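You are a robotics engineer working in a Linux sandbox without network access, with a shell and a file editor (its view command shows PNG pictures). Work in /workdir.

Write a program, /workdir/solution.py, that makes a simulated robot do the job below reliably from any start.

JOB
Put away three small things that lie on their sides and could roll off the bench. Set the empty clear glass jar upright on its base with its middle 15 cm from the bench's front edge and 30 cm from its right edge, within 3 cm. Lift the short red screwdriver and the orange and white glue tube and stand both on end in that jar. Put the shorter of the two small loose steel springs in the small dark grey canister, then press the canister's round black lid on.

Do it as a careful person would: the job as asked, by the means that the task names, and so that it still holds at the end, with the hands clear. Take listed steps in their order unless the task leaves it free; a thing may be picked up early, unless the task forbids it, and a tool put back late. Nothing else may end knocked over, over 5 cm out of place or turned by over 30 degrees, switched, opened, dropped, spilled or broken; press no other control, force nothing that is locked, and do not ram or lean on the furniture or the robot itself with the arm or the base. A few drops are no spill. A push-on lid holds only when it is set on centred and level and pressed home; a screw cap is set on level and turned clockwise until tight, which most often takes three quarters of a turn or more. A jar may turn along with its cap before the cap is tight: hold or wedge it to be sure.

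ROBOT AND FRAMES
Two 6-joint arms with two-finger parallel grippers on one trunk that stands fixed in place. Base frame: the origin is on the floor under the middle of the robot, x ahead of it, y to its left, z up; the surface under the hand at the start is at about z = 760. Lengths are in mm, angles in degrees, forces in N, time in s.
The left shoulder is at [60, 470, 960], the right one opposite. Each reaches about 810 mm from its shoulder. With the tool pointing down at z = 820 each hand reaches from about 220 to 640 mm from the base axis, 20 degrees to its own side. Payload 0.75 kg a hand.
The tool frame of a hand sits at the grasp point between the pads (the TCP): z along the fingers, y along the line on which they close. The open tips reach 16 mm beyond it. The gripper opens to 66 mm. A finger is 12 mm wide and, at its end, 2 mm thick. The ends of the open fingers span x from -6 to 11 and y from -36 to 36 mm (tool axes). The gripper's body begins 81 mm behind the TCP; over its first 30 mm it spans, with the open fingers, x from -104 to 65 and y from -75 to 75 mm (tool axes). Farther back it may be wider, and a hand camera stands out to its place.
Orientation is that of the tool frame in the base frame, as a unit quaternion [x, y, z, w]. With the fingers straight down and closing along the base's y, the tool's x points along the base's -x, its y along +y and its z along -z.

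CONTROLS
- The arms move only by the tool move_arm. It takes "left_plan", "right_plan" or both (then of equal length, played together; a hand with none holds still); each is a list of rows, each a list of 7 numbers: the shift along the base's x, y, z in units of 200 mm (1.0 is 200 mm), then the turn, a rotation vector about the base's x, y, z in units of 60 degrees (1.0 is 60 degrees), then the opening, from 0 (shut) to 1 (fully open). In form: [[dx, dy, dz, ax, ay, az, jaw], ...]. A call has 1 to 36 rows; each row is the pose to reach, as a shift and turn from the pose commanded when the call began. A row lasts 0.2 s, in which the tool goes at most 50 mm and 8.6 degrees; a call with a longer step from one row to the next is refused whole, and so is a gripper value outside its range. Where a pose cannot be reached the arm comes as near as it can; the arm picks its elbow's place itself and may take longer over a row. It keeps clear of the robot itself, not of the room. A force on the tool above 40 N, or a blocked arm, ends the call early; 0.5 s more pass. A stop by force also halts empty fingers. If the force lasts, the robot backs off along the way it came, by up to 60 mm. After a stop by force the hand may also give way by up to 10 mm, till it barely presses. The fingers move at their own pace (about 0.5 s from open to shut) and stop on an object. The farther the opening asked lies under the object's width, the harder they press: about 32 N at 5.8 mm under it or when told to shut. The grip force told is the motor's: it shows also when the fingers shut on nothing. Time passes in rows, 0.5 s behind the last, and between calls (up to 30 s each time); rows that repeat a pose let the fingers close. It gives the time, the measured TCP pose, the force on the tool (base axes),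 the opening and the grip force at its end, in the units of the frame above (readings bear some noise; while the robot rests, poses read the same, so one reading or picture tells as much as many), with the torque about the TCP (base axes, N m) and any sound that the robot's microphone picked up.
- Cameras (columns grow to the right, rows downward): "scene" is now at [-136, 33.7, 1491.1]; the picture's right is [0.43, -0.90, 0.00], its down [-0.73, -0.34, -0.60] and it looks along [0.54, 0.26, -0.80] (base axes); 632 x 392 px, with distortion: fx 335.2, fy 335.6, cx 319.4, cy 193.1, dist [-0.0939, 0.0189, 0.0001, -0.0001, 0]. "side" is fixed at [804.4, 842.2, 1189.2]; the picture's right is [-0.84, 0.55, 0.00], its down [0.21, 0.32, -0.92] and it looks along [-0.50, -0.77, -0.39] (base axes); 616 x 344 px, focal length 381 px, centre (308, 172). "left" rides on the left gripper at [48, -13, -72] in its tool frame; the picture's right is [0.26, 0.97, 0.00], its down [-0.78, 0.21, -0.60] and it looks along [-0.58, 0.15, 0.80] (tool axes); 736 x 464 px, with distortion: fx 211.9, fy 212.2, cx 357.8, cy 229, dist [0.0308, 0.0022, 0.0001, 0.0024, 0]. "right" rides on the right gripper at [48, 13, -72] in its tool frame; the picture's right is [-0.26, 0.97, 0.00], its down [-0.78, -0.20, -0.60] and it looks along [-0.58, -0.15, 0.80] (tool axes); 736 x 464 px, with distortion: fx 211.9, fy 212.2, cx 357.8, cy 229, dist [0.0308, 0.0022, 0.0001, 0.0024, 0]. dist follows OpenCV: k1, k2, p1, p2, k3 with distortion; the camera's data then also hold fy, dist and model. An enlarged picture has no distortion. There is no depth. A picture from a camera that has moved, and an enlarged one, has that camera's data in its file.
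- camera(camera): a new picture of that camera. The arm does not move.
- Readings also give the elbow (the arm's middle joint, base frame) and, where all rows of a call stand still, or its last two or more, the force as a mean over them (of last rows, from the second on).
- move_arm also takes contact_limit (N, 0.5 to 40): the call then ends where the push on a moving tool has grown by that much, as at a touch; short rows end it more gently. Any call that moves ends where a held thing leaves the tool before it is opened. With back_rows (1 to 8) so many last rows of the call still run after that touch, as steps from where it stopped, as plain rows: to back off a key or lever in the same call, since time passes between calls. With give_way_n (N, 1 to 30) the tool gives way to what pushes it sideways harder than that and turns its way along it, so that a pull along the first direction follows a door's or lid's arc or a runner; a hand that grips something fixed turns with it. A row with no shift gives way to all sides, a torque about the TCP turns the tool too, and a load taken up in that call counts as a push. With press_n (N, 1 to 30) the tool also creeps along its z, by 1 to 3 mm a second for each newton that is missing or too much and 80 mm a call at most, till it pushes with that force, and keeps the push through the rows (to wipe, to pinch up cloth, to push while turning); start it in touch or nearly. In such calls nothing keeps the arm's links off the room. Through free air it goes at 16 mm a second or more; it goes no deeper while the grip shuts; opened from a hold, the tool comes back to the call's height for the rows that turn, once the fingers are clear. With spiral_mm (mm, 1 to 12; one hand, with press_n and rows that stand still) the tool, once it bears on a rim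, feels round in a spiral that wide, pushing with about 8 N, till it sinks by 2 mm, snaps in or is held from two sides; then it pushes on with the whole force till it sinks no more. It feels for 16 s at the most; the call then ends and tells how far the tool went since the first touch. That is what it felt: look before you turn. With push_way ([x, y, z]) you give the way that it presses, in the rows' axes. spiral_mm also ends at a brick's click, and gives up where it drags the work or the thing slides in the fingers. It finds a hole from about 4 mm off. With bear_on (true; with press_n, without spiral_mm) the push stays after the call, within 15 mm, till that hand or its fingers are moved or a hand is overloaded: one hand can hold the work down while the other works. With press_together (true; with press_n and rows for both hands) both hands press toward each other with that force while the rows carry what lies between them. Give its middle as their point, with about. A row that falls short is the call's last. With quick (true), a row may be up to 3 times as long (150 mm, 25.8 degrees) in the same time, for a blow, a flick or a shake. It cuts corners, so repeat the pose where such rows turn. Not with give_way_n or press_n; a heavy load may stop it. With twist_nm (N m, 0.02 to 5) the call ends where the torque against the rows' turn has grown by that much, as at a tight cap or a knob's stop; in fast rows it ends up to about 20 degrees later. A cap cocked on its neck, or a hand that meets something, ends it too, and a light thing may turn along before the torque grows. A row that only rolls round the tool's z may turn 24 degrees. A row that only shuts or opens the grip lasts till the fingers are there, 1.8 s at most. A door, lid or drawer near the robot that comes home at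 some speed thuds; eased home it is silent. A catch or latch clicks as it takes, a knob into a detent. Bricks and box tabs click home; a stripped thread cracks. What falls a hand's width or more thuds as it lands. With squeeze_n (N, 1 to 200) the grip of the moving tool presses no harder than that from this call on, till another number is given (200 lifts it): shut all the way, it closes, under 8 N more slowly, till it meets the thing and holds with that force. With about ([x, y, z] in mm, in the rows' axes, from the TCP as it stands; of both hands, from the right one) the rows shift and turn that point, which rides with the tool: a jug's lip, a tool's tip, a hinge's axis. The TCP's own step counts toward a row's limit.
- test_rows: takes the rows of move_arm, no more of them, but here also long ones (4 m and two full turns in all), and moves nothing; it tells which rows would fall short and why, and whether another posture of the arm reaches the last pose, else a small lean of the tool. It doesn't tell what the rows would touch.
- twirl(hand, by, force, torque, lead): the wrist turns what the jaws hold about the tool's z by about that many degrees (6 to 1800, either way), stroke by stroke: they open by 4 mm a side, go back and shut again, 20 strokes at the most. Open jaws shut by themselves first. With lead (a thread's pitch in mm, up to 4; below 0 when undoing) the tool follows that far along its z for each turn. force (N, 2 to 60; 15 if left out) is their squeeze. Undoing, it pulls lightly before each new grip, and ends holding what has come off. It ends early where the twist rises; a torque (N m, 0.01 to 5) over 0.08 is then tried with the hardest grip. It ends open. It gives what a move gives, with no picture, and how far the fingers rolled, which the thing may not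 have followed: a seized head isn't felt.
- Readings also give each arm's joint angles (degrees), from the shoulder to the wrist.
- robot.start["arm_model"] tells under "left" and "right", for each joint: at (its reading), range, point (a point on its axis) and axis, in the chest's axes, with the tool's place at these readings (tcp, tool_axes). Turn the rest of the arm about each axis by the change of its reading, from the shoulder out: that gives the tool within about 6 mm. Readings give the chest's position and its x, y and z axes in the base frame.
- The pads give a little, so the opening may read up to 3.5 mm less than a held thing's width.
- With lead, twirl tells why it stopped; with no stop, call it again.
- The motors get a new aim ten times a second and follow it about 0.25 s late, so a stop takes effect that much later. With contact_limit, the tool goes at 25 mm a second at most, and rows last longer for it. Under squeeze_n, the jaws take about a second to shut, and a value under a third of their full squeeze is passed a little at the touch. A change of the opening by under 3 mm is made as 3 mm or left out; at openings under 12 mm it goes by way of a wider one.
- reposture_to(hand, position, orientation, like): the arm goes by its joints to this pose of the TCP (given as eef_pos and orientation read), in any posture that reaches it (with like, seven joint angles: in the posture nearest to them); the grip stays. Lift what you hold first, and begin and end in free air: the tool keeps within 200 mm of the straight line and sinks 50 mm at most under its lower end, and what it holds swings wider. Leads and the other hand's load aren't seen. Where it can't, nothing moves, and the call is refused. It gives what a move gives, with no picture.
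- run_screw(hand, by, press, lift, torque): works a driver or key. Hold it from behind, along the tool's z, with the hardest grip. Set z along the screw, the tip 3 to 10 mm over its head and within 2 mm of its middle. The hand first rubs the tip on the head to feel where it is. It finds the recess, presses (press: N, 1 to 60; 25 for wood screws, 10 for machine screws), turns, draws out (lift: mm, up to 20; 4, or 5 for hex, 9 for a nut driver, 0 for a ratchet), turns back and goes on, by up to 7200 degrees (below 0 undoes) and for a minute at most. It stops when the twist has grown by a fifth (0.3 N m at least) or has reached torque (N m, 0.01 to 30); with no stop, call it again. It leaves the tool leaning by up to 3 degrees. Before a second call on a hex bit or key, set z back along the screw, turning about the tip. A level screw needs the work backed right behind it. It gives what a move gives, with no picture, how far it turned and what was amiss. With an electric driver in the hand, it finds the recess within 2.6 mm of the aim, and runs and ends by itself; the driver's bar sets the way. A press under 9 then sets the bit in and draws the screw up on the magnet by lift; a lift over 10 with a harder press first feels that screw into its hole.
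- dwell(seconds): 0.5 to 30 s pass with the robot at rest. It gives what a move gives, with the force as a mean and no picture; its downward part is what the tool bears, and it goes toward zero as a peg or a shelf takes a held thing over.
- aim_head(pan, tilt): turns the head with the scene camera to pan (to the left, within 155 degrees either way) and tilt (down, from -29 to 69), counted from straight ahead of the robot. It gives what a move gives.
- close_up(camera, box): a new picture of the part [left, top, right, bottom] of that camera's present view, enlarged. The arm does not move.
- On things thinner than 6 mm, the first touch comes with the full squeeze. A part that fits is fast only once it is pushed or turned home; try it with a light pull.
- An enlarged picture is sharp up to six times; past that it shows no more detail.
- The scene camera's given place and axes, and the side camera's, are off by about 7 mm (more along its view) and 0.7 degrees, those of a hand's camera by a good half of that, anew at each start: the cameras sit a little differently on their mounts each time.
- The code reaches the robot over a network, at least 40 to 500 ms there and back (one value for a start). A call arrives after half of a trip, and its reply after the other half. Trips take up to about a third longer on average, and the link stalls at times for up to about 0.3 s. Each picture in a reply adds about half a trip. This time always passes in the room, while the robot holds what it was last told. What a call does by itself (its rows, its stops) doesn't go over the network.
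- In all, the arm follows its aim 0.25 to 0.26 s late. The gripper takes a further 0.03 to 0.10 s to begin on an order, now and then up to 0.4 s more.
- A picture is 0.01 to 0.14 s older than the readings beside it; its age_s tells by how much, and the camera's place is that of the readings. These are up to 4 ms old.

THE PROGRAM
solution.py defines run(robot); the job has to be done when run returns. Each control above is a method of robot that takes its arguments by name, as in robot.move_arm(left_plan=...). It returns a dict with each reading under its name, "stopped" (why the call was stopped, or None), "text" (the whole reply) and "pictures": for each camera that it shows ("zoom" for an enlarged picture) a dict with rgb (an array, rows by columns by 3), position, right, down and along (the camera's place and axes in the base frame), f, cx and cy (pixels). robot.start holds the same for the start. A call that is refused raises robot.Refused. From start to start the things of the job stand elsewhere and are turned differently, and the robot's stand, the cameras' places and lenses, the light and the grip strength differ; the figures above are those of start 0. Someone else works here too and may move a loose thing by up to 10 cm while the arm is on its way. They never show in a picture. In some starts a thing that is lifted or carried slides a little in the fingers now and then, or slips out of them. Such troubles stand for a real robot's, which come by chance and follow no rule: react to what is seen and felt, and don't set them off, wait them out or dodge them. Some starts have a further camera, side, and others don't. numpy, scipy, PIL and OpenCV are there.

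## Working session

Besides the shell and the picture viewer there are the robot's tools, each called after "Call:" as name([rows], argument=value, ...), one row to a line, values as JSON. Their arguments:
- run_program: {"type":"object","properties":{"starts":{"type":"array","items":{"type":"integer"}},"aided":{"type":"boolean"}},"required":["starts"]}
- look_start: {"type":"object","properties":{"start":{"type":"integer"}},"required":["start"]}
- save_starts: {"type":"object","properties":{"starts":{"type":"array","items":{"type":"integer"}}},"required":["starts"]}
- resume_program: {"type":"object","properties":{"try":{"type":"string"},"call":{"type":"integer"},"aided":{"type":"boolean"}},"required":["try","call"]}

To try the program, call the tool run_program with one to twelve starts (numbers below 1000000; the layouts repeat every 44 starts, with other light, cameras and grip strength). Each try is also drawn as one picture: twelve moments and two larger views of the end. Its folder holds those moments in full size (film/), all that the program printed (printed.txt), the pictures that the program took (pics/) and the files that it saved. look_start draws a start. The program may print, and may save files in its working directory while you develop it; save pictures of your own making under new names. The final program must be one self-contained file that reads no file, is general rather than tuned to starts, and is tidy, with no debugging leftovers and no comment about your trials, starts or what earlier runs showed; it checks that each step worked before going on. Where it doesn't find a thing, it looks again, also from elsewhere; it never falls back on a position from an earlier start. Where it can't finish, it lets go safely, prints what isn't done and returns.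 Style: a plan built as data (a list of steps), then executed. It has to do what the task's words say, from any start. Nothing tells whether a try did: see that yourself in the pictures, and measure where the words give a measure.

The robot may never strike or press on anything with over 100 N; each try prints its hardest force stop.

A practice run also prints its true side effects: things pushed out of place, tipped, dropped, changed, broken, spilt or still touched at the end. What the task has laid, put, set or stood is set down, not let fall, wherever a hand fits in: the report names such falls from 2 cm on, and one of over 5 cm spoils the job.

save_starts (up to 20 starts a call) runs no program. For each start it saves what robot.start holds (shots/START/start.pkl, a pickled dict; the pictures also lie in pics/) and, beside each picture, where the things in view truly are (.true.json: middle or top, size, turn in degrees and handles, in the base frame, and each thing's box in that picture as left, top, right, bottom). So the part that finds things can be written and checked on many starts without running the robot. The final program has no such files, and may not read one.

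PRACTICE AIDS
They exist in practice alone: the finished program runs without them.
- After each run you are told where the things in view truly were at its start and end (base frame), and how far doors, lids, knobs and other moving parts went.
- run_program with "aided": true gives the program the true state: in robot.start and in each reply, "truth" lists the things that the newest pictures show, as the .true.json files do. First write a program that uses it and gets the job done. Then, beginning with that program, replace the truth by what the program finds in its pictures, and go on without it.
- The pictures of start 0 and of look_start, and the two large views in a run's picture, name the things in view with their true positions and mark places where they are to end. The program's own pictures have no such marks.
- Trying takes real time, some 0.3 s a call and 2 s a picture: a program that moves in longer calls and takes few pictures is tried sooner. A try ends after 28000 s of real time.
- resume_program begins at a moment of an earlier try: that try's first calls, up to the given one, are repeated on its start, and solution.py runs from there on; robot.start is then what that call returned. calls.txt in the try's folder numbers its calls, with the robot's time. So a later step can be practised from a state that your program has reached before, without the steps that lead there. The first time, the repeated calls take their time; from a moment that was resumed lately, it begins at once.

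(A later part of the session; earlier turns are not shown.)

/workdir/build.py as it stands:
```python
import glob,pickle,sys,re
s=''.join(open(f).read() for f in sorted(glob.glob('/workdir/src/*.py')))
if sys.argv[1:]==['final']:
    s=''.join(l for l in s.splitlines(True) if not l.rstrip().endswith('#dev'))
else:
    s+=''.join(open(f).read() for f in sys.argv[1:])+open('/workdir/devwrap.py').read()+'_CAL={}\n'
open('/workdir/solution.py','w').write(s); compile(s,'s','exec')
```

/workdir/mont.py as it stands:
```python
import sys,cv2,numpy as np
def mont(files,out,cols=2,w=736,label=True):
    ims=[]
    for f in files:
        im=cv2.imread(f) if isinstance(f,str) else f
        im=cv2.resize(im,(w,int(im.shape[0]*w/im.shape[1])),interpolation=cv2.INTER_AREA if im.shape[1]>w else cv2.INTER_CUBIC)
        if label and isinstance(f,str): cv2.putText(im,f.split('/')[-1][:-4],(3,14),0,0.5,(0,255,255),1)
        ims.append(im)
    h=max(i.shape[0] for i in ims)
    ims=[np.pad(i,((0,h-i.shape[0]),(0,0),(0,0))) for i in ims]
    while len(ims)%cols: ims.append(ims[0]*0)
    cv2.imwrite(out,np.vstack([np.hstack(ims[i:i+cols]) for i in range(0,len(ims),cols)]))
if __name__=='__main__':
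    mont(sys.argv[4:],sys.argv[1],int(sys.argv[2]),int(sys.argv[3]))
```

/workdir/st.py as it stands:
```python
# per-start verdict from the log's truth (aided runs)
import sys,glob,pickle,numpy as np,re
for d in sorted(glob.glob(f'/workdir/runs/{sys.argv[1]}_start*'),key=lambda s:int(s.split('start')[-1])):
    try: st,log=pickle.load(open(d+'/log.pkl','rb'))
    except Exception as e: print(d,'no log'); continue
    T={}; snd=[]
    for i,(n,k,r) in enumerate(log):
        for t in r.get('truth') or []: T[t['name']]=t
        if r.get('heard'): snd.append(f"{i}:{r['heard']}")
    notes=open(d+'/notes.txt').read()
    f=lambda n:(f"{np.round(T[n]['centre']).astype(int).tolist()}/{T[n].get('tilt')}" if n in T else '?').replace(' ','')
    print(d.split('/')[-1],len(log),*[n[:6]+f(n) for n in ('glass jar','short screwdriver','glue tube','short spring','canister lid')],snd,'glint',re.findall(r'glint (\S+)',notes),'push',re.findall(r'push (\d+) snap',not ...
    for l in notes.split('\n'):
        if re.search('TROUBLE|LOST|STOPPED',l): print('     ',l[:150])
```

View /workdir/v/a.png

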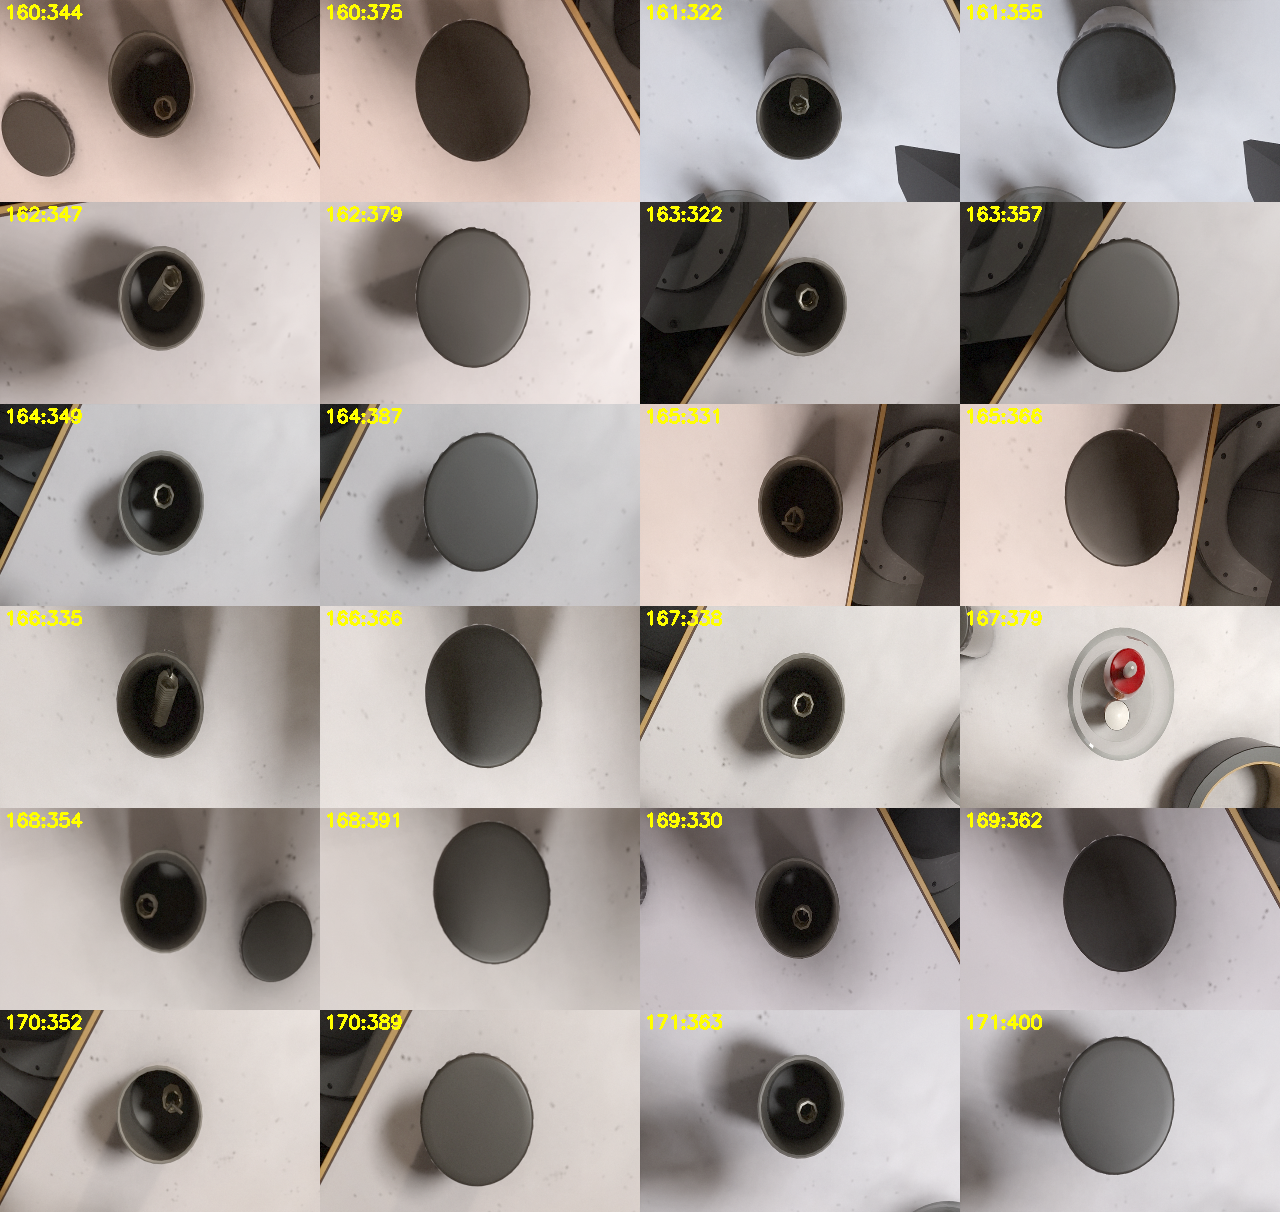

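```bash
cd /workdir && ls runs/029_start167/pics/*zoom.png | tail -7; ls runs/029_start171/pics/*zoom.png | sed -n 3,16p | xargs -n1 basename | tr '\n' ' '; f=$(ls runs/029_start167/pics/*zoom.png | tail -6 | head -1); python3 mont.py v/a.png 4 400 $f $(ls runs/029_start171/pics/*zoom.png | sed -n 6,12p)
```

```text
runs/029_start167/pics/360_zoom.png
runs/029_start167/pics/372_zoom.png
runs/029_start167/pics/376_zoom.png
runs/029_start167/pics/377_zoom.png
runs/029_start167/pics/378_zoom.png
runs/029_start167/pics/379_zoom.png
runs/029_start167/pics/380_zoom.png
099_zoom.png 117_zoom.png 136_zoom.png 140_zoom.png 143_zoom.png 156_zoom.png 159_zoom.png 161_zoom.png 170_zoom.png 172_zoom.png 188_zoom.png 189_zoom.png 190_zoom.png 193_zoom.png 
```

View /workdir/v/a.png

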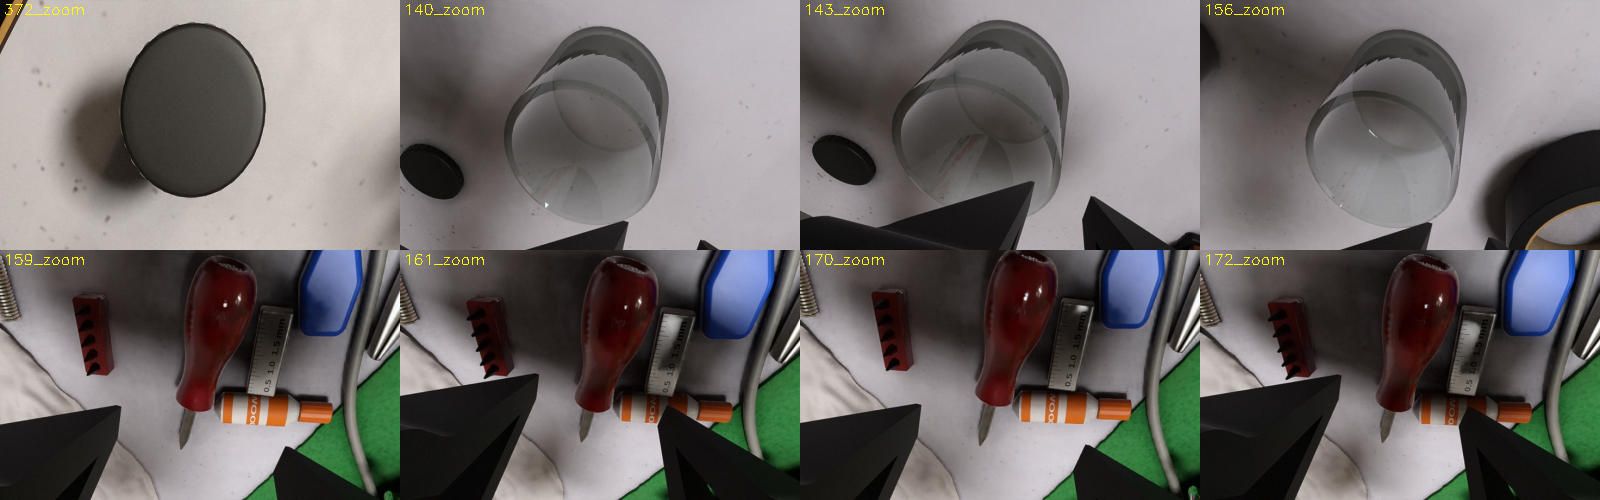

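```bash
cd /workdir && python3 build.py
```

```text
(no output)
```

Call:
run_program(starts=[168,171], aided=true)

```text
start 168: the program ran to its end; ended at 696 s after 354 calls; force stops 0; side effects: none; picture: runs/030_start168/film.png
truly, at the start (base frame, mm): glass jar middle [414.0, 19.0, 792.0], turned 111.0 degrees; workbench end top [300.0, 50.0, 760.0], turned -90.0 degrees; short screwdriver middle [582.0, 453.0, 770.0], turned -99.0 degrees; glue tube middle [585.0, 489.0, 767.0], turned 23.0 degrees; short spring middle [586.0, 354.0, 764.0], turned -69.0 degrees; canister middle [375.0, -86.0, 784.0], turned -145.0 degrees; canister lid middle [320.0, -60.0, 763.0], turned -90.0 degrees; lid middle [542.0, -9.0, 824.0], turned -155.0 degrees; flux jar middle [542.0, -9.0, 794.0], turned -155.0 degrees; soldering iron middle [409.0, 345.0, 837.0], turned 28.0 degrees; drilling block middle [566.0, 81.0, 802.0], turned -152.0 degrees; cloth tape middle [479.0, 196.0, 784.0], turned -90.0 degrees; handle rest middle [289.0, 280.0, 808.0], turned -152.0 degrees; slip-joint pliers handle middle [395.0, 296.0, 768.0], turned to 0.0 degrees (shut 0.0, open 28.0); slip-joint pliers middle [405.0, 322.0, 768.0], turned -155.0 degrees; bag of cable middle [691.0, -61.0, 831.0], turned -90.0 degrees
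truly, at the end (base frame, mm): glass jar middle [363.0, 149.0, 792.0], turned 119.0 degrees; workbench end top [300.0, 50.0, 760.0], turned -90.0 degrees; short screwdriver middle [353.0, 159.0, 811.0], turned 112.0 degrees; glue tube middle [369.0, 144.0, 795.0], turned 162.0 degrees; canister middle [369.0, -90.0, 784.0], turned -148.0 degrees; soldering iron middle [409.0, 345.0, 837.0], turned 28.0 degrees; insulating tape middle [393.0, 458.0, 786.0], turned -90.0 degrees; insulating tape middle [402.0, 445.0, 768.0], turned -90.0 degrees; long-nose pliers handle middle [449.0, 498.0, 766.0], turned to -0.0 degrees (shut 0.0, open 28.0); long-nose pliers middle [468.0, 514.0, 766.0], turned -173.0 degrees; tape scrap middle [447.0, 432.0, 766.0], turned -90.0 degrees; large screwdriver middle [541.0, 598.0, 773.0], turned -65.0 degrees; guitar string middle [351.0, 659.0, 767.0]; iron stand middle [494.0, 405.0, 807.0], turned -165.0 degrees; slip-joint pliers middle [405.0, 322.0, 768.0], turned -155.0 degrees; handle rest middle [289.0, 280.0, 808.0], turned -152.0 degrees
truly, parts that move: slip-joint pliers handle turns from 0 (shut) to 28 (open) degrees: 0 at the start, 0 to 0 on the way, 0 at the end; long-nose pliers handle turns from 0 (shut) to 28 (open) degrees: -0 at the start, -0 to -0 on the way, -0 at the end; sixth tuner key turns from 0 (shut) to 360 (open) degrees: -0 at the start, -0 to -0 on the way, -0 at the end; fourth tuner key turns from 0 (shut) to 360 (open) degrees: -0 at the start, -0 to -0 on the way, -0 at the end
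real s 708

start 171: the program ran to its end; ended at 641 s after 344 calls; force stops 0; side effects: none; picture: runs/030_start171/film.png
truly, at the start (base frame, mm): glass jar middle [431.0, -30.0, 792.0], turned -145.0 degrees; workbench end top [300.0, 0.0, 760.0], turned -90.0 degrees; short screwdriver middle [582.0, 403.0, 770.0], turned -99.0 degrees; glue tube middle [585.0, 439.0, 767.0], turned 23.0 degrees; short spring middle [586.0, 304.0, 764.0], turned -69.0 degrees; canister middle [284.0, 24.0, 784.0], turned -9.0 degrees; canister lid middle [320.0, -110.0, 763.0], turned -90.0 degrees; lid middle [542.0, -59.0, 824.0], turned -155.0 degrees; soldering iron middle [409.0, 295.0, 837.0], turned 28.0 degrees; flux jar middle [542.0, -59.0, 794.0], turned -155.0 degrees; drilling block middle [566.0, 31.0, 802.0], turned -152.0 degrees; cloth tape middle [479.0, 146.0, 784.0], turned -90.0 degrees; handle rest middle [289.0, 230.0, 808.0], turned -152.0 degrees; slip-joint pliers middle [405.0, 272.0, 768.0], turned -155.0 degrees; slip-joint pliers handle middle [395.0, 246.0, 768.0], turned to 0.0 degrees (shut 0.0, open 28.0); insulating tape middle [393.0, 408.0, 786.0], turned -90.0 degrees
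truly, at the end (base frame, mm): glass jar middle [364.0, 95.0, 792.0], turned -133.0 degrees; workbench end top [300.0, 0.0, 760.0], turned -90.0 degrees; short screwdriver middle [356.0, 108.0, 811.0], turned -140.0 degrees; glue tube middle [369.0, 87.0, 795.0], turned 153.0 degrees; short spring middle [287.0, 21.0, 777.0], turned -140.0 degrees; canister middle [284.0, 19.0, 784.0], turned -9.0 degrees; insulating tape middle [393.0, 408.0, 786.0], turned -90.0 degrees; soldering iron middle [410.0, 295.0, 837.0], turned 28.0 degrees; insulating tape middle [402.0, 395.0, 768.0], turned -90.0 degrees; long-nose pliers middle [468.0, 464.0, 766.0], turned -173.0 degrees; long-nose pliers handle middle [449.0, 448.0, 766.0], turned to -0.0 degrees (shut 0.0, open 28.0); sixth tuner key middle [509.0, 550.0, 795.0], turned to -0.0 degrees (shut 0.0, open 360.0); large screwdriver middle [541.0, 548.0, 773.0], turned -65.0 degrees; fifth tuner key middle [536.0, 537.0, 795.0], turned to -0.0 degrees (shut 0.0, open 360.0); guitar string middle [352.0, 677.0, 777.0]; tape scrap middle [447.0, 382.0, 766.0], turned -90.0 degrees
truly, parts that move: slip-joint pliers handle turns from 0 (shut) to 28 (open) degrees: 0 at the start, 0 to 0 on the way, 0 at the end; long-nose pliers handle turns from 0 (shut) to 28 (open) degrees: -0 at the start, -0 to -0 on the way, -0 at the end; sixth tuner key turns from 0 (shut) to 360 (open) degrees: -0 at the start, -0 to -0 on the way, -0 at the end; fifth tuner key turns from 0 (shut) to 360 (open) degrees: -0 at the start, -0 to -0 on the way, -0 at the end; fourth tuner key turns from 0 (shut) to 360 (open) degrees: -0 at the start, -0 to -0 on the way, -0 at the end; third tuner key turns from 0 (shut) to 360 (open) degrees: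 -0 at the start, -0 to -0 on the way, -0 at the end; second tuner key turns from 0 (shut) to 360 (open) degrees: -0 at the start, -0 to -0 on the way, -0 at the end; first tuner key turns from 0 (shut) to 360 (open) degrees: -0 at the start, -0 to -0 on the way, -0 at the end
Could not stand the screwdriver in the jar at this try: the fingers did not get down beside the screwdriver.
real s 679
```

```bash
cd /workdir && cp final_1.py solution.py && python3 st.py 030; grep -A12 "== press" runs/030_start168/notes.txt | cut -c1-200 | tail -4;  grep -E " push| down|before|after" runs/030_start168/notes.txt | tail -9| cut -c1-220; echo; grep -B8 -A10 TROUBLE runs/030_start171/notes.txt | cut -c1-200; echo; grep -h -A8 "take the screwdriver cost" runs/02[458]_*/notes.txt | grep " down " | awk '{$1="";print}' | tr -d '[]' | awk '{print $4}' | sort -n | tr '\n' ' '
```

```text
030_start168 354 glass [363,149,792]/0 short [353,159,811]/180 glue t[369,144,795]/180 short [377,-87,777]/180 canist[370,-90,809]/0 ['338:snap'] glint ['0.7'] push ['12']
030_start171 344 glass [364,95,792]/0 short [356,108,811]/180 glue t[369,87,795]/180 short [287,21,777]/180 canist[284,19,809]/0 ['328:snap'] glint ['0.75'] push ['12']
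      116 TROUBLE the fingers did not get down beside the screwdriver
324 look at the canister cost 9.4 [('right', 'h20 p35 r0', 49, 19)]
327 inspect canister lid 0.67 [0.  2.3 0.9] 0.0 gap 34.6 vs truth [9.6, 2.7, -1.3] tilt 0/0
328 refit canister 0.62 by [ 1.1 -0.6  0. ] vs truth [8.6, 2.6, 0.5] tilt 0/0
328 reach the canister cost 0.0 [('right', 'h20 p35 r0', 44, 20)]
263 down [ 0.6 -0.1  1. ] [ 5.9 -1.5 11.5] 
301 down [-0.8 -1.7 -1.2] [1.  3.7 6.6] 
305 after [377.0, -87.0, 777.0] tilt 180 vessel [371.0, -88.0, 784.0] tilt 0
322 down [-1.2  0.7  0.9] [-7.5 -8.6 14.2] 
336 before [369.0, -89.0, 817.0] tilt 0 vessel [371.0, -88.0, 784.0] tilt 0
337 down [ 0.6 -0.3 -0.7] [-0.4  1.1  7.8] 
338   push 8  None [ 0.1 -1.7 -3.5] [1.1 3.2 9.6] 34.6 [369.0, -90.0, 809.0] tilt 2 vessel [369.0, -90.0, 784.0] tilt 1
339   push 12 snap None [-0.5 -2.5 -4.4] [-0.5 -0.7 11.8] 34.6 [368.0, -91.0, 808.0] tilt 2 vessel [369.0, -91.0, 784.0] tilt 1
344 after [370.0, -90.0, 809.0] tilt 0 vessel [369.0, -90.0, 784.0] tilt 0

108 take the screwdriver cost 6.1 [('left', 'h9 p5 r-7', 27, 17)]
108 take the screwdriver cost 6.1 [('left', 'h9 p5 r-7', 27, 17)]
111 refit screwdriver 0.57 by [-0.8 -0.3  0. ] vs truth [-1.8, 5.2, 0.2] tilt 84/83
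112   settle 1 1.3
113 refit screwdriver 0.53 by [2.2 0.4 0. ] vs truth [0.4, 5.6, 0.2] tilt 84/83
115   settle 1 0.7
116 down [ 3.5 -0.4 10.2] [-5.5  1.5 14.4] 
116 TRACE 
116 TROUBLE the fingers did not get down beside the screwdriver
117 == stand the screwdriver in the jar
117 take the screwdriver cost 40 False
117 take the screwdriver cost 5.7 [('left', 'h8 p5 r-7', 27, 18)]
117 reach into the glass jar cost 13.3 [('right', 'h61 p39 r0', 27, 47)]
117 take the screwdriver cost 5.7 [('left', 'h8 p5 r-7', 27, 18)]
117 take the screwdriver cost 5.5 [('left', 'h8 p5 r-7', 26, 19)]
120 refit screwdriver 0.56 by [-2.2 -0.7  0. ] vs truth [-1.7, 5.8, 0.2] tilt 84/83
123   settle 3 0.9
124 refit screwdriver 0.42 by [0.5 0.  0. ] vs truth [-1.3, 5.8, 0.2] tilt 84/83
129   settle 4 1.0

-3. -2.5 -2.2 -2.1 -2. -1.9 -1.7 -1.3 -1.3 -1.3 -1.2 -1.1 -1.1 -1. -1. -0.9 -0.9 -0.8 -0.7 -0.7 -0.6 -0.4 -0.2 -0.2 -0.1 -0.1 down down down down down down down down down down 0.1 0.1 0.3 0.3 0.5 0.6 0.6 0.8 0.8 1. 1.3 1.3 1.4 1.6 1.7 1.9 1.9 2.3 2.3 2.6 
```

```bash
cd /workdir && for r in 029 030; do awk '{c=substr($4,1,1); printf "%s", (c=="m"?".":c=="c"&&$4=="close_up"?"Z":c)} END{print ""}' runs/${r}_start168/calls.txt; done; awk 'NR>1{d=$2-p; if($4=="move_arm" && d<1.0) print $1,d} {p=$2}' runs/029_start168/calls.txt | tr '\n' ';'; echo; grep -E " down| grip|jar down|touch " runs/030_start168/notes.txt | cut -c1-140; sed -n '100,112p' runs/029_start168/calls.txt | tr '\n' ';'
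```

```text
..acZZ.c.c.c.c.c.c.c.c.c.c.c.c.c.c.c.c.c.c..c.c.c.c.c.c.c.c.c.c.c.c.c.c.c.c...............Z..Z...........Z..Z.Z............d....Z.Z............ZZZ..ZZZ.....ZZZ..ZZZ...ZZ..........ZZZ..Z.Z............d....Z.Z........ZZZ.ZZZ.......ZZZ..ZZZZZ..ZZ.........ZZZZZ.Z..Z.Z..........ZZZ..ZZZ......ZZZ..ZZZ..ZZ............ZZ..Z..Z..........ZZZ.ZZ............Z....ZZZZZ.
..acZZ.c.c.c.c.c.c.c.c.c.c.c.c.c.c.c.c.c.c..c.c.c.c.c.c.c.c.c.c.c.c.c.c.c.c...............Z.Z...........Z..Z.Z...........d....Z.Z.........ZZZ...ZZZ......ZZZ..ZZZ..ZZ....Z.....ZZZ..Z..Z.........d....Z..Z.........ZZZ.ZZZ......ZZZ..ZZZZZ.ZZ....Z.....ZZZZZ.Z..Z.Z.........ZZZ.ZZZ.......ZZZ..ZZZ......ZZ...Z......ZZ..Z.Z..........ZZZ..ZZ...........Z....ZZZZZ.

76 touch the bench cost 0.0 [('left', 'h-51 p0 r0', 33, 32)]
80 touch left 2.3 [ 3.  -2.4 13.3]
81 touch the bench cost 11.2 [('right', 'h64 p15 r0', 27, 45)]
86 touch right 4.1 [-0.4  0.9 10.9]
96 grip glass jar gap 4.1 of 4 32.5 force [-3.4  2.9  5. ]
99 jar down 14.9 [366.0, 148.0, 798.0] tilt 2 [ 2.5 -1.8  5.4] 3.8
100 jar down 4.6 [367.0, 147.0, 794.0] tilt 2 [ 2.7 -0.9  9.7] 3.8
101 jar down 0.1 [367.0, 147.0, 794.0] tilt 2 [-1.3  2.8  8.9] 3.8
114 down [-0.7 -0.5  0.1] [4. 1. 5.] 
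115 grip screwdriver gap 19.2 of 19.6 32.8 force [6.2 0.8 6.7]
116 set the screwdriver down cost 14.8 [('left', 'h64 p5 r-10', 28, 53), ('right', 'h64 p10 r0', 25, 52)]
120 down [ 0.7 -0.3  0.2] [-1.7  2.5  6.7] 
133 down [-0.6 -1.1  1. ] [2.7 3.3 5.7] 
134 grip screwdriver gap 19.4 of 19.6 32.8 force [3.6 6.6 6.9]
151 grip screwdriver gap 4.1 of 5.4 33.2 force [ 8.9 -7.  -1.8]
169 down [-0.6 -0.5 -1.8] [-0.1  0.2  3.8] 
187 down [-0.1  0.8  1. ] [ 1.4 -0.7 11.2] 
188 grip glue tube gap 13.4 of 15.0 20.8 force [ 6.  -0.4 13.1]
189 set the glue tube down cost 13.9 [('left', 'h64 p0 r-10', 29, 44), ('right', 'h64 p10 r0', 25, 52)]
192 down [-0.2  0.5 -0.5] [ 0.9 -4.9  6.9] 
206 down [-0.9 -2.   0.8] [-1.4 -2.7 13.4] 
207 grip glue tube gap 13.0 of 15.0 19.7 force [-1.  -3.9 12.6]
222 grip glue tube gap 13.0 of 15.0 18.4 force [-4.2  4.3  2.6]
241 down [-0.3  0.2 -0.6] [ 1.7 -2.6  5.8] 
263 down [ 0.6 -0.1  1. ] [ 5.9 -1.5 11.5] 
264 grip short spring gap 7.0 of 8.6 15.7 force [-6.8  0.4  9. ]
280 grip short spring gap 7.0 of 8.6 26.3 force [ 6.7  7.8 -0.2]
301 down [-0.8 -1.7 -1.2] [1.  3.7 6.6] 
322 down [-1.2  0.7  0.9] [-7.5 -8.6 14.2] 
323 grip canister lid gap 34.6 of 35.4 33.3 force [-4.3 -7.5 10.6]
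337 down [ 0.6 -0.3 -0.7] [-0.4  1.1  7.8] 
100 259.6 s move_arm;101 263.4 s move_arm;102 267.1 s move_arm;103 269.4 s move_arm;104 270.7 s move_arm;105 272.0 s move_arm;106 272.3 s close_up;107 277.9 s move_arm;108 281.6 s move_arm;109 281.8 s close_up;110 283.5 s move_arm;111 283.7 s close_up;112 285.2 s move_arm;
```

```bash
cd /workdir && for r in 029 030; do awk '{d=$2-p; p=$2; if(NR>84){ if($4=="move_arm") printf "%.1f ",d; else if($4=="close_up") printf "Z%s ",(last=="close_up"?"":$1); else printf "d "}; last=$4} END{print "\n"}' runs/${r}_start168/calls.txt; done
```

```text
1.6 3.7 1.9 31.3 3.5 3.4 Z91 1.9 1.1 Z94 1.3 1.3 1.3 1.5 2.7 3.7 3.8 3.7 2.3 1.3 1.3 Z106 5.6 3.7 Z109 1.7 Z111 1.5 1.1 1.2 1.1 1.1 1.9 1.3 2.0 8.0 1.5 1.6 2.1 d 2.1 1.4 3.6 3.2 Z129 1.7 Z131 1.4 1.2 1.1 1.2 1.1 1.1 1.9 1.4 1.9 1.1 5.8 5.7 Z144 Z Z 1.6 1.1 Z149 Z Z 1.9 1.1 1.3 1.4 1.7 Z157 Z Z 6.0 4.0 Z162 Z Z 1.6 1.1 1.2 Z168 Z 1.8 1.2 1.1 1.5 1.3 1.7 2.4 1.8 1.3 2.0 Z180 Z Z 10.6 4.1 Z185 1.6 Z187 1.4 1.4 1.7 1.5 1.9 12.1 1.7 1.2 1.3 1.1 1.5 1.6 d 2.1 1.2 3.8 3.2 Z205 1.7 Z207 1.5 1.3 1.7 1.7 1.9 1.8 2.9 5.0 Z216 Z Z 1.7 Z220 Z Z 1.5 1.2 1.1 1.1 1.7 1.3 1.8 Z230 Z Z 6.0 3.6 Z235 Z Z Z Z 8.3 1.1 Z242 Z 2.2 1.1 1.2 1.5 2.8 2.3 2.4 1.3 2.2 Z253 Z Z Z Z 22.0 Z259 2.3 2.2 Z262 1.9 Z264 3.3 1.3 1.1 1.2 1.5 1.9 2.1 1.8 5.2 5.0 Z275 Z Z 2.1 1.1 Z280 Z Z 1.8 1.1 1.1 2.1 1.4 1.8 Z289 Z Z 6.0 6.0 Z294 Z Z 1.7 1.1 Z299 Z 1.5 1.1 1.1 1.2 1.1 1.5 1.1 1.5 2.4 1.3 1.5 6.4 Z313 Z 2.2 4.0 Z317 1.9 1.2 Z320 1.5 1.1 1.1 1.2 1.1 1.5 1.0 1.3 1.9 1.5 Z331 Z Z 1.5 Z335 Z 1.3 1.1 1.1 1.1 1.2 1.3 1.3 1.3 1.3 1.3 1.7 5.8 Z349 1.3 1.1 5.0 3.2 Z354 Z Z Z Z 8.8 

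1.6 3.7 1.9 31.3 3.5 3.4 Z91 1.8 Z93 1.3 1.4 1.3 1.5 2.7 3.8 3.7 3.7 2.1 1.4 1.3 Z105 5.8 3.6 Z108 1.7 Z110 1.6 1.1 1.1 2.0 1.3 1.9 7.4 1.7 1.2 1.5 1.8 d 2.1 1.6 3.8 3.2 Z127 1.7 Z129 1.6 1.1 1.1 1.9 1.4 1.9 1.2 4.9 5.4 Z139 Z Z 1.7 1.2 1.1 Z145 Z Z 1.7 1.2 1.1 1.3 1.3 1.7 Z154 Z Z 5.7 3.8 Z159 Z Z 1.6 1.1 Z164 Z 1.8 1.1 1.5 1.3 Z170 1.9 2.3 1.8 1.3 1.8 Z176 Z Z 8.7 3.9 Z181 1.8 1.1 Z184 1.5 1.2 1.7 1.5 2.0 12.0 1.8 1.5 2.2 d 2.1 1.1 3.9 3.2 Z199 1.8 1.1 Z202 1.5 1.3 1.1 1.8 1.7 1.9 1.8 3.0 5.0 Z212 Z Z 1.8 Z216 Z Z 1.7 1.1 1.2 1.7 1.3 1.7 Z225 Z Z 5.9 3.7 Z230 Z Z Z Z 7.1 Z236 Z 2.2 1.1 1.1 1.6 Z242 2.8 2.4 2.2 1.7 1.9 Z248 Z Z Z Z 19.5 Z254 2.0 2.2 Z257 2.1 Z259 3.0 1.3 1.2 1.5 2.2 2.0 1.9 5.3 4.9 Z269 Z Z 2.0 Z273 Z Z 2.1 1.1 1.1 1.2 2.1 1.3 1.7 Z283 Z Z 6.1 5.8 Z288 Z Z 1.8 1.1 1.1 1.1 1.2 1.1 Z297 Z 1.6 1.1 1.5 Z302 1.3 1.3 2.3 1.4 1.5 6.1 Z309 Z 2.1 4.0 Z313 2.0 Z315 1.5 1.1 1.2 1.1 1.1 1.1 1.5 1.4 1.9 1.5 Z326 Z Z 1.5 1.1 Z331 Z 1.3 1.2 1.1 1.1 1.3 1.3 1.4 1.3 1.3 1.7 5.8 Z344 1.4 1.2 4.8 3.3 Z349 Z Z Z Z 8.7 
```

```bash
cd /workdir && cat > solution.py <<'EOF'
def run(robot):
    s = robot.start
    print({k: s.get(k) for k in ('t', 'stopped', 'right_eef_pos', 'right_contact_force', 'right_finger_gap')})
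EOF
```

```text
(no output)
```

Call:
resume_program(try="029_start168", call=327)

```text
start 168: the program ran to its end; ended at 655 s after 0 calls; force stops 1, the hardest at 40 N; side effects: none; picture: runs/031_start168/film.png
truly, at the start (base frame, mm): glass jar middle [414.0, 19.0, 792.0], turned 111.0 degrees; workbench end top [300.0, 50.0, 760.0], turned -90.0 degrees; short screwdriver middle [582.0, 453.0, 770.0], turned -99.0 degrees; glue tube middle [585.0, 489.0, 767.0], turned 23.0 degrees; short spring middle [586.0, 354.0, 764.0], turned -69.0 degrees; canister middle [375.0, -86.0, 784.0], turned -145.0 degrees; canister lid middle [320.0, -60.0, 763.0], turned -90.0 degrees; lid middle [542.0, -9.0, 824.0], turned -155.0 degrees; flux jar middle [542.0, -9.0, 794.0], turned -155.0 degrees; soldering iron middle [409.0, 345.0, 837.0], turned 28.0 degrees; drilling block middle [566.0, 81.0, 802.0], turned -152.0 degrees; cloth tape middle [479.0, 196.0, 784.0], turned -90.0 degrees; handle rest middle [289.0, 280.0, 808.0], turned -152.0 degrees; slip-joint pliers handle middle [395.0, 296.0, 768.0], turned to 0.0 degrees (shut 0.0, open 28.0); slip-joint pliers middle [405.0, 322.0, 768.0], turned -155.0 degrees; bag of cable middle [691.0, -61.0, 831.0], turned -90.0 degrees
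truly, at the end (base frame, mm): glass jar middle [363.0, 148.0, 792.0], turned 119.0 degrees; workbench end top [300.0, 50.0, 760.0], turned -90.0 degrees; short screwdriver middle [352.0, 157.0, 811.0], turned 112.0 degrees; glue tube middle [368.0, 143.0, 795.0], turned 163.0 degrees; short spring middle [378.0, -87.0, 777.0], turned 157.0 degrees; canister middle [371.0, -87.0, 784.0], turned -145.0 degrees; canister lid middle [322.0, -61.0, 763.0], turned -90.0 degrees; glue cap middle [368.0, 143.0, 771.0], turned 163.0 degrees; flux jar middle [542.0, -9.0, 794.0], turned -155.0 degrees; lid middle [542.0, -9.0, 824.0], turned -155.0 degrees; soldering iron middle [410.0, 345.0, 837.0], turned 28.0 degrees; drilling block middle [566.0, 81.0, 802.0], turned -152.0 degrees; insulating tape middle [393.0, 458.0, 786.0], turned -90.0 degrees; cloth tape middle [479.0, 196.0, 784.0], turned -90.0 degrees; insulating tape middle [402.0, 445.0, 768.0], turned -90.0 degrees; long-nose pliers handle middle [449.0, 498.0, 766.0], turned to -0.0 degrees (shut 0.0, open 28.0)
truly, parts that move: slip-joint pliers handle turns from 0 (shut) to 28 (open) degrees: 0 at the start, 0 to 0 on the way, 0 at the end; long-nose pliers handle turns from 0 (shut) to 28 (open) degrees: -0 at the start, -0 to -0 on the way, -0 at the end; fourth tuner key turns from 0 (shut) to 360 (open) degrees: -0 at the start, -0 to -0 on the way, -0 at the end; second tuner key turns from 0 (shut) to 360 (open) degrees: -0 at the start, -0 to -0 on the way, -0 at the end; first tuner key turns from 0 (shut) to 360 (open) degrees: -0 at the start, -0 to -0 on the way, -0 at the end
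{'t': 655.0, 'stopped': 'stopped in row 1 (right hand): the force on the tool passed its limit at 40 N (the readings are from after the stop); the commanded pose is now the measured one', 'right_eef_pos': [328.9, -61.9, 781.6], 'right_contact_force': [2.1, 5.2, -1.0], 'right_finger_gap': 38.9}
```

```bash
cd /workdir && cp final_1.py solution.py && cmp solution.py runs/029_start168/solution.py && echo same
```

```text
same
```

Call:
run_program(starts=[172,173,174,175,176,177,178,179,180,182,196,200])

```text
start 172: the program ran to its end; ended at 630 s after 341 calls; force stops 0; side effects: none; picture: runs/032_start172/film.png
truly, at the start (base frame, mm): glass jar middle [459.0, -55.0, 792.0], turned 177.0 degrees; workbench end top [300.0, 0.0, 760.0], turned -90.0 degrees; short screwdriver middle [582.0, 403.0, 770.0], turned -99.0 degrees; glue tube middle [585.0, 439.0, 767.0], turned 23.0 degrees; short spring middle [586.0, 304.0, 764.0], turned -69.0 degrees; canister middle [323.0, 36.0, 784.0], turned 87.0 degrees; canister lid middle [320.0, -110.0, 763.0], turned -90.0 degrees; lid middle [542.0, -59.0, 824.0], turned -155.0 degrees; soldering iron middle [409.0, 295.0, 837.0], turned 28.0 degrees; flux jar middle [542.0, -59.0, 794.0], turned -155.0 degrees; handle rest middle [289.0, 230.0, 808.0], turned -152.0 degrees; drilling block middle [566.0, 31.0, 802.0], turned -152.0 degrees; cloth tape middle [479.0, 146.0, 784.0], turned -90.0 degrees; slip-joint pliers handle middle [395.0, 246.0, 768.0], turned to 0.0 degrees (shut 0.0, open 28.0); slip-joint pliers middle [405.0, 272.0, 768.0], turned -155.0 degrees; long spring middle [506.0, 217.0, 764.0], turned -55.0 degrees
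truly, at the end (base frame, mm): glass jar middle [362.0, 113.0, 792.0], turned -140.0 degrees; workbench end top [300.0, 0.0, 760.0], turned -90.0 degrees; short screwdriver middle [356.0, 127.0, 811.0], turned -138.0 degrees; glue tube middle [365.0, 103.0, 795.0], turned 88.0 degrees; short spring middle [325.0, 35.0, 777.0], turned -142.0 degrees; canister middle [322.0, 31.0, 784.0], turned 86.0 degrees; insulating tape middle [393.0, 408.0, 786.0], turned -90.0 degrees; guitar string middle [351.0, 609.0, 767.0]; soldering iron middle [410.0, 295.0, 837.0], turned 28.0 degrees; insulating tape middle [402.0, 395.0, 768.0], turned -90.0 degrees; long-nose pliers middle [468.0, 464.0, 766.0], turned -173.0 degrees; long-nose pliers handle middle [449.0, 448.0, 766.0], turned to -0.0 degrees (shut 0.0, open 28.0); large screwdriver middle [541.0, 548.0, 773.0], turned -65.0 degrees; sixth tuner key middle [509.0, 550.0, 795.0], turned to -0.0 degrees (shut 0.0, open 360.0); guitar string middle [352.0, 677.0, 777.0]; fifth tuner key middle [536.0, 537.0, 795.0], turned to -0.0 degrees (shut 0.0, open 360.0)
truly, parts that move: slip-joint pliers handle turns from 0 (shut) to 28 (open) degrees: 0 at the start, 0 to 0 on the way, 0 at the end; long-nose pliers handle turns from 0 (shut) to 28 (open) degrees: -0 at the start, -0 to -0 on the way, -0 at the end; sixth tuner key turns from 0 (shut) to 360 (open) degrees: -0 at the start, -0 to -0 on the way, -0 at the end; fifth tuner key turns from 0 (shut) to 360 (open) degrees: -0 at the start, -0 to -0 on the way, -0 at the end; fourth tuner key turns from 0 (shut) to 360 (open) degrees: -0 at the start, -0 to -0 on the way, -0 at the end; third tuner key turns from 0 (shut) to 360 (open) degrees: -0 at the start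, -0 to -0 on the way, -0 at the end; second tuner key turns from 0 (shut) to 360 (open) degrees: -0 at the start, -0 to -0 on the way, -0 at the end; first tuner key turns from 0 (shut) to 360 (open) degrees: -0 at the start, -0 to -0 on the way, -0 at the end

start 173: the program ran to its end; ended at 608 s after 335 calls; force stops 0; side effects: none; picture: runs/032_start173/film.png
truly, at the start (base frame, mm): glass jar middle [435.0, 9.0, 792.0], turned 60.0 degrees; workbench end top [300.0, 50.0, 760.0], turned -90.0 degrees; short screwdriver middle [582.0, 453.0, 770.0], turned -99.0 degrees; glue tube middle [585.0, 489.0, 767.0], turned 23.0 degrees; short spring middle [586.0, 355.0, 764.0], turned -69.0 degrees; canister middle [242.0, 32.0, 784.0], turned 103.0 degrees; canister lid middle [320.0, -60.0, 763.0], turned -90.0 degrees; soldering iron middle [409.0, 345.0, 837.0], turned 28.0 degrees; lid middle [542.0, -9.0, 824.0], turned -155.0 degrees; flux jar middle [542.0, -9.0, 794.0], turned -155.0 degrees; handle rest middle [289.0, 280.0, 808.0], turned -152.0 degrees; drilling block middle [566.0, 82.0, 802.0], turned -152.0 degrees; slip-joint pliers middle [405.0, 322.0, 768.0], turned -155.0 degrees; slip-joint pliers handle middle [395.0, 296.0, 768.0], turned to 0.0 degrees (shut 0.0, open 28.0); insulating tape middle [393.0, 458.0, 786.0], turned -90.0 degrees; cloth tape middle [479.0, 196.0, 784.0], turned -90.0 degrees
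truly, at the end (base frame, mm): glass jar middle [364.0, 147.0, 792.0], turned 66.0 degrees; workbench end top [300.0, 50.0, 760.0], turned -90.0 degrees; short screwdriver middle [354.0, 156.0, 811.0], turned 112.0 degrees; glue tube middle [369.0, 141.0, 795.0], turned 152.0 degrees; short spring middle [244.0, 35.0, 777.0], turned -88.0 degrees; canister middle [242.0, 30.0, 784.0], turned 103.0 degrees; soldering iron middle [409.0, 345.0, 837.0], turned 28.0 degrees; insulating tape middle [393.0, 458.0, 786.0], turned -90.0 degrees; insulating tape middle [402.0, 445.0, 768.0], turned -90.0 degrees; long-nose pliers handle middle [449.0, 498.0, 766.0], turned to -0.0 degrees (shut 0.0, open 28.0); long-nose pliers middle [467.0, 514.0, 766.0], turned -173.0 degrees; tape scrap middle [447.0, 432.0, 766.0], turned -90.0 degrees; large screwdriver middle [541.0, 598.0, 773.0], turned -65.0 degrees; sixth tuner key middle [509.0, 601.0, 795.0], turned to -0.0 degrees (shut 0.0, open 360.0); guitar string middle [351.0, 659.0, 767.0]; iron stand middle [494.0, 405.0, 807.0], turned -165.0 degrees
truly, parts that move: slip-joint pliers handle turns from 0 (shut) to 28 (open) degrees: 0 at the start, 0 to 0 on the way, 0 at the end; long-nose pliers handle turns from 0 (shut) to 28 (open) degrees: -0 at the start, -0 to -0 on the way, -0 at the end; sixth tuner key turns from 0 (shut) to 360 (open) degrees: -0 at the start, -0 to -0 on the way, -0 at the end; second tuner key turns from 0 (shut) to 360 (open) degrees: -0 at the start, -0 to -0 on the way, -0 at the end; third tuner key turns from 0 (shut) to 360 (open) degrees: -0 at the start, -0 to -0 on the way, -0 at the end; first tuner key turns from 0 (shut) to 360 (open) degrees: -0 at the start, -0 to -0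 on the way, -0 at the end; fourth tuner key turns from 0 (shut) to 360 (open) degrees: -0 at the start, -0 to -0 on the way, -0 at the end; fifth tuner key turns from 0 (shut) to 360 (open) degrees: -0 at the start, -0 to -0 on the way, -0 at the end

start 174: the program ran to its end; ended at 696 s after 331 calls; force stops 0; side effects: none; picture: runs/032_start174/film.png
truly, at the start (base frame, mm): glass jar middle [428.0, -38.0, 792.0], turned -163.0 degrees; workbench end top [300.0, 0.0, 760.0], turned -90.0 degrees; short screwdriver middle [582.0, 403.0, 770.0], turned -99.0 degrees; glue tube middle [585.0, 439.0, 767.0], turned 23.0 degrees; short spring middle [586.0, 304.0, 764.0], turned -69.0 degrees; canister middle [249.0, -61.0, 784.0], turned 165.0 degrees; canister lid middle [320.0, -110.0, 763.0], turned -90.0 degrees; lid middle [542.0, -59.0, 824.0], turned -155.0 degrees; flux jar middle [542.0, -59.0, 794.0], turned -155.0 degrees; soldering iron middle [409.0, 295.0, 837.0], turned 28.0 degrees; drilling block middle [566.0, 31.0, 802.0], turned -152.0 degrees; cloth tape middle [479.0, 146.0, 784.0], turned -90.0 degrees; handle rest middle [289.0, 230.0, 808.0], turned -152.0 degrees; slip-joint pliers handle middle [395.0, 246.0, 768.0], turned to 0.0 degrees (shut 0.0, open 28.0); slip-joint pliers middle [405.0, 272.0, 768.0], turned -155.0 degrees; bag of cable middle [691.0, -111.0, 831.0], turned -90.0 degrees
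truly, at the end (base frame, mm): glass jar middle [361.0, 97.0, 792.0], turned -157.0 degrees; workbench end top [300.0, 0.0, 760.0], turned -90.0 degrees; short screwdriver middle [354.0, 109.0, 811.0], turned -136.0 degrees; glue tube middle [363.0, 91.0, 795.0], turned 143.0 degrees; short spring middle [249.0, -60.0, 777.0], turned -92.0 degrees; canister middle [248.0, -62.0, 784.0], turned 166.0 degrees; insulating tape middle [393.0, 408.0, 786.0], turned -90.0 degrees; soldering iron middle [410.0, 295.0, 837.0], turned 28.0 degrees; long-nose pliers middle [468.0, 464.0, 766.0], turned -173.0 degrees; insulating tape middle [402.0, 395.0, 768.0], turned -90.0 degrees; long-nose pliers handle middle [449.0, 448.0, 766.0], turned to -0.0 degrees (shut 0.0, open 28.0); sixth tuner key middle [509.0, 550.0, 795.0], turned to -0.0 degrees (shut 0.0, open 360.0); large screwdriver middle [541.0, 548.0, 773.0], turned -65.0 degrees; fifth tuner key middle [536.0, 537.0, 795.0], turned to -0.0 degrees (shut 0.0, open 360.0); guitar string middle [352.0, 677.0, 777.0]; tape scrap middle [447.0, 382.0, 766.0], turned -90.0 degrees
truly, parts that move: slip-joint pliers handle turns from 0 (shut) to 28 (open) degrees: 0 at the start, 0 to 0 on the way, 0 at the end; long-nose pliers handle turns from 0 (shut) to 28 (open) degrees: -0 at the start, -0 to -0 on the way, -0 at the end; sixth tuner key turns from 0 (shut) to 360 (open) degrees: -0 at the start, -0 to -0 on the way, -0 at the end; fifth tuner key turns from 0 (shut) to 360 (open) degrees: -0 at the start, -0 to -0 on the way, -0 at the end; fourth tuner key turns from 0 (shut) to 360 (open) degrees: -0 at the start, -0 to -0 on the way, -0 at the end; third tuner key turns from 0 (shut) to 360 (open) degrees: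 -0 at the start, -0 to -0 on the way, -0 at the end; second tuner key turns from 0 (shut) to 360 (open) degrees: -0 at the start, -0 to -0 on the way, -0 at the end; first tuner key turns from 0 (shut) to 360 (open) degrees: -0 at the start, -0 to -0 on the way, -0 at the end

start 175: the program ran to its end; ended at 740 s after 338 calls; force stops 0; side effects: none; picture: runs/032_start175/film.png
truly, at the start (base frame, mm): glass jar middle [462.0, 5.0, 792.0], turned -95.0 degrees; workbench end top [300.0, 50.0, 760.0], turned -90.0 degrees; short screwdriver middle [582.0, 453.0, 770.0], turned -99.0 degrees; glue tube middle [585.0, 489.0, 767.0], turned 23.0 degrees; short spring middle [586.0, 354.0, 764.0], turned -69.0 degrees; canister middle [289.0, 101.0, 784.0], turned 75.0 degrees; soldering iron middle [409.0, 345.0, 837.0], turned 28.0 degrees; canister lid middle [320.0, -60.0, 763.0], turned -90.0 degrees; handle rest middle [289.0, 280.0, 808.0], turned -152.0 degrees; insulating tape middle [393.0, 458.0, 786.0], turned -90.0 degrees; slip-joint pliers middle [405.0, 322.0, 768.0], turned -155.0 degrees; insulating tape middle [402.0, 445.0, 768.0], turned -90.0 degrees; slip-joint pliers handle middle [395.0, 296.0, 768.0], turned to 0.0 degrees (shut 0.0, open 28.0); lid middle [542.0, -9.0, 824.0], turned -155.0 degrees; tape scrap middle [447.0, 432.0, 766.0], turned -90.0 degrees; iron stand middle [494.0, 405.0, 807.0], turned -165.0 degrees
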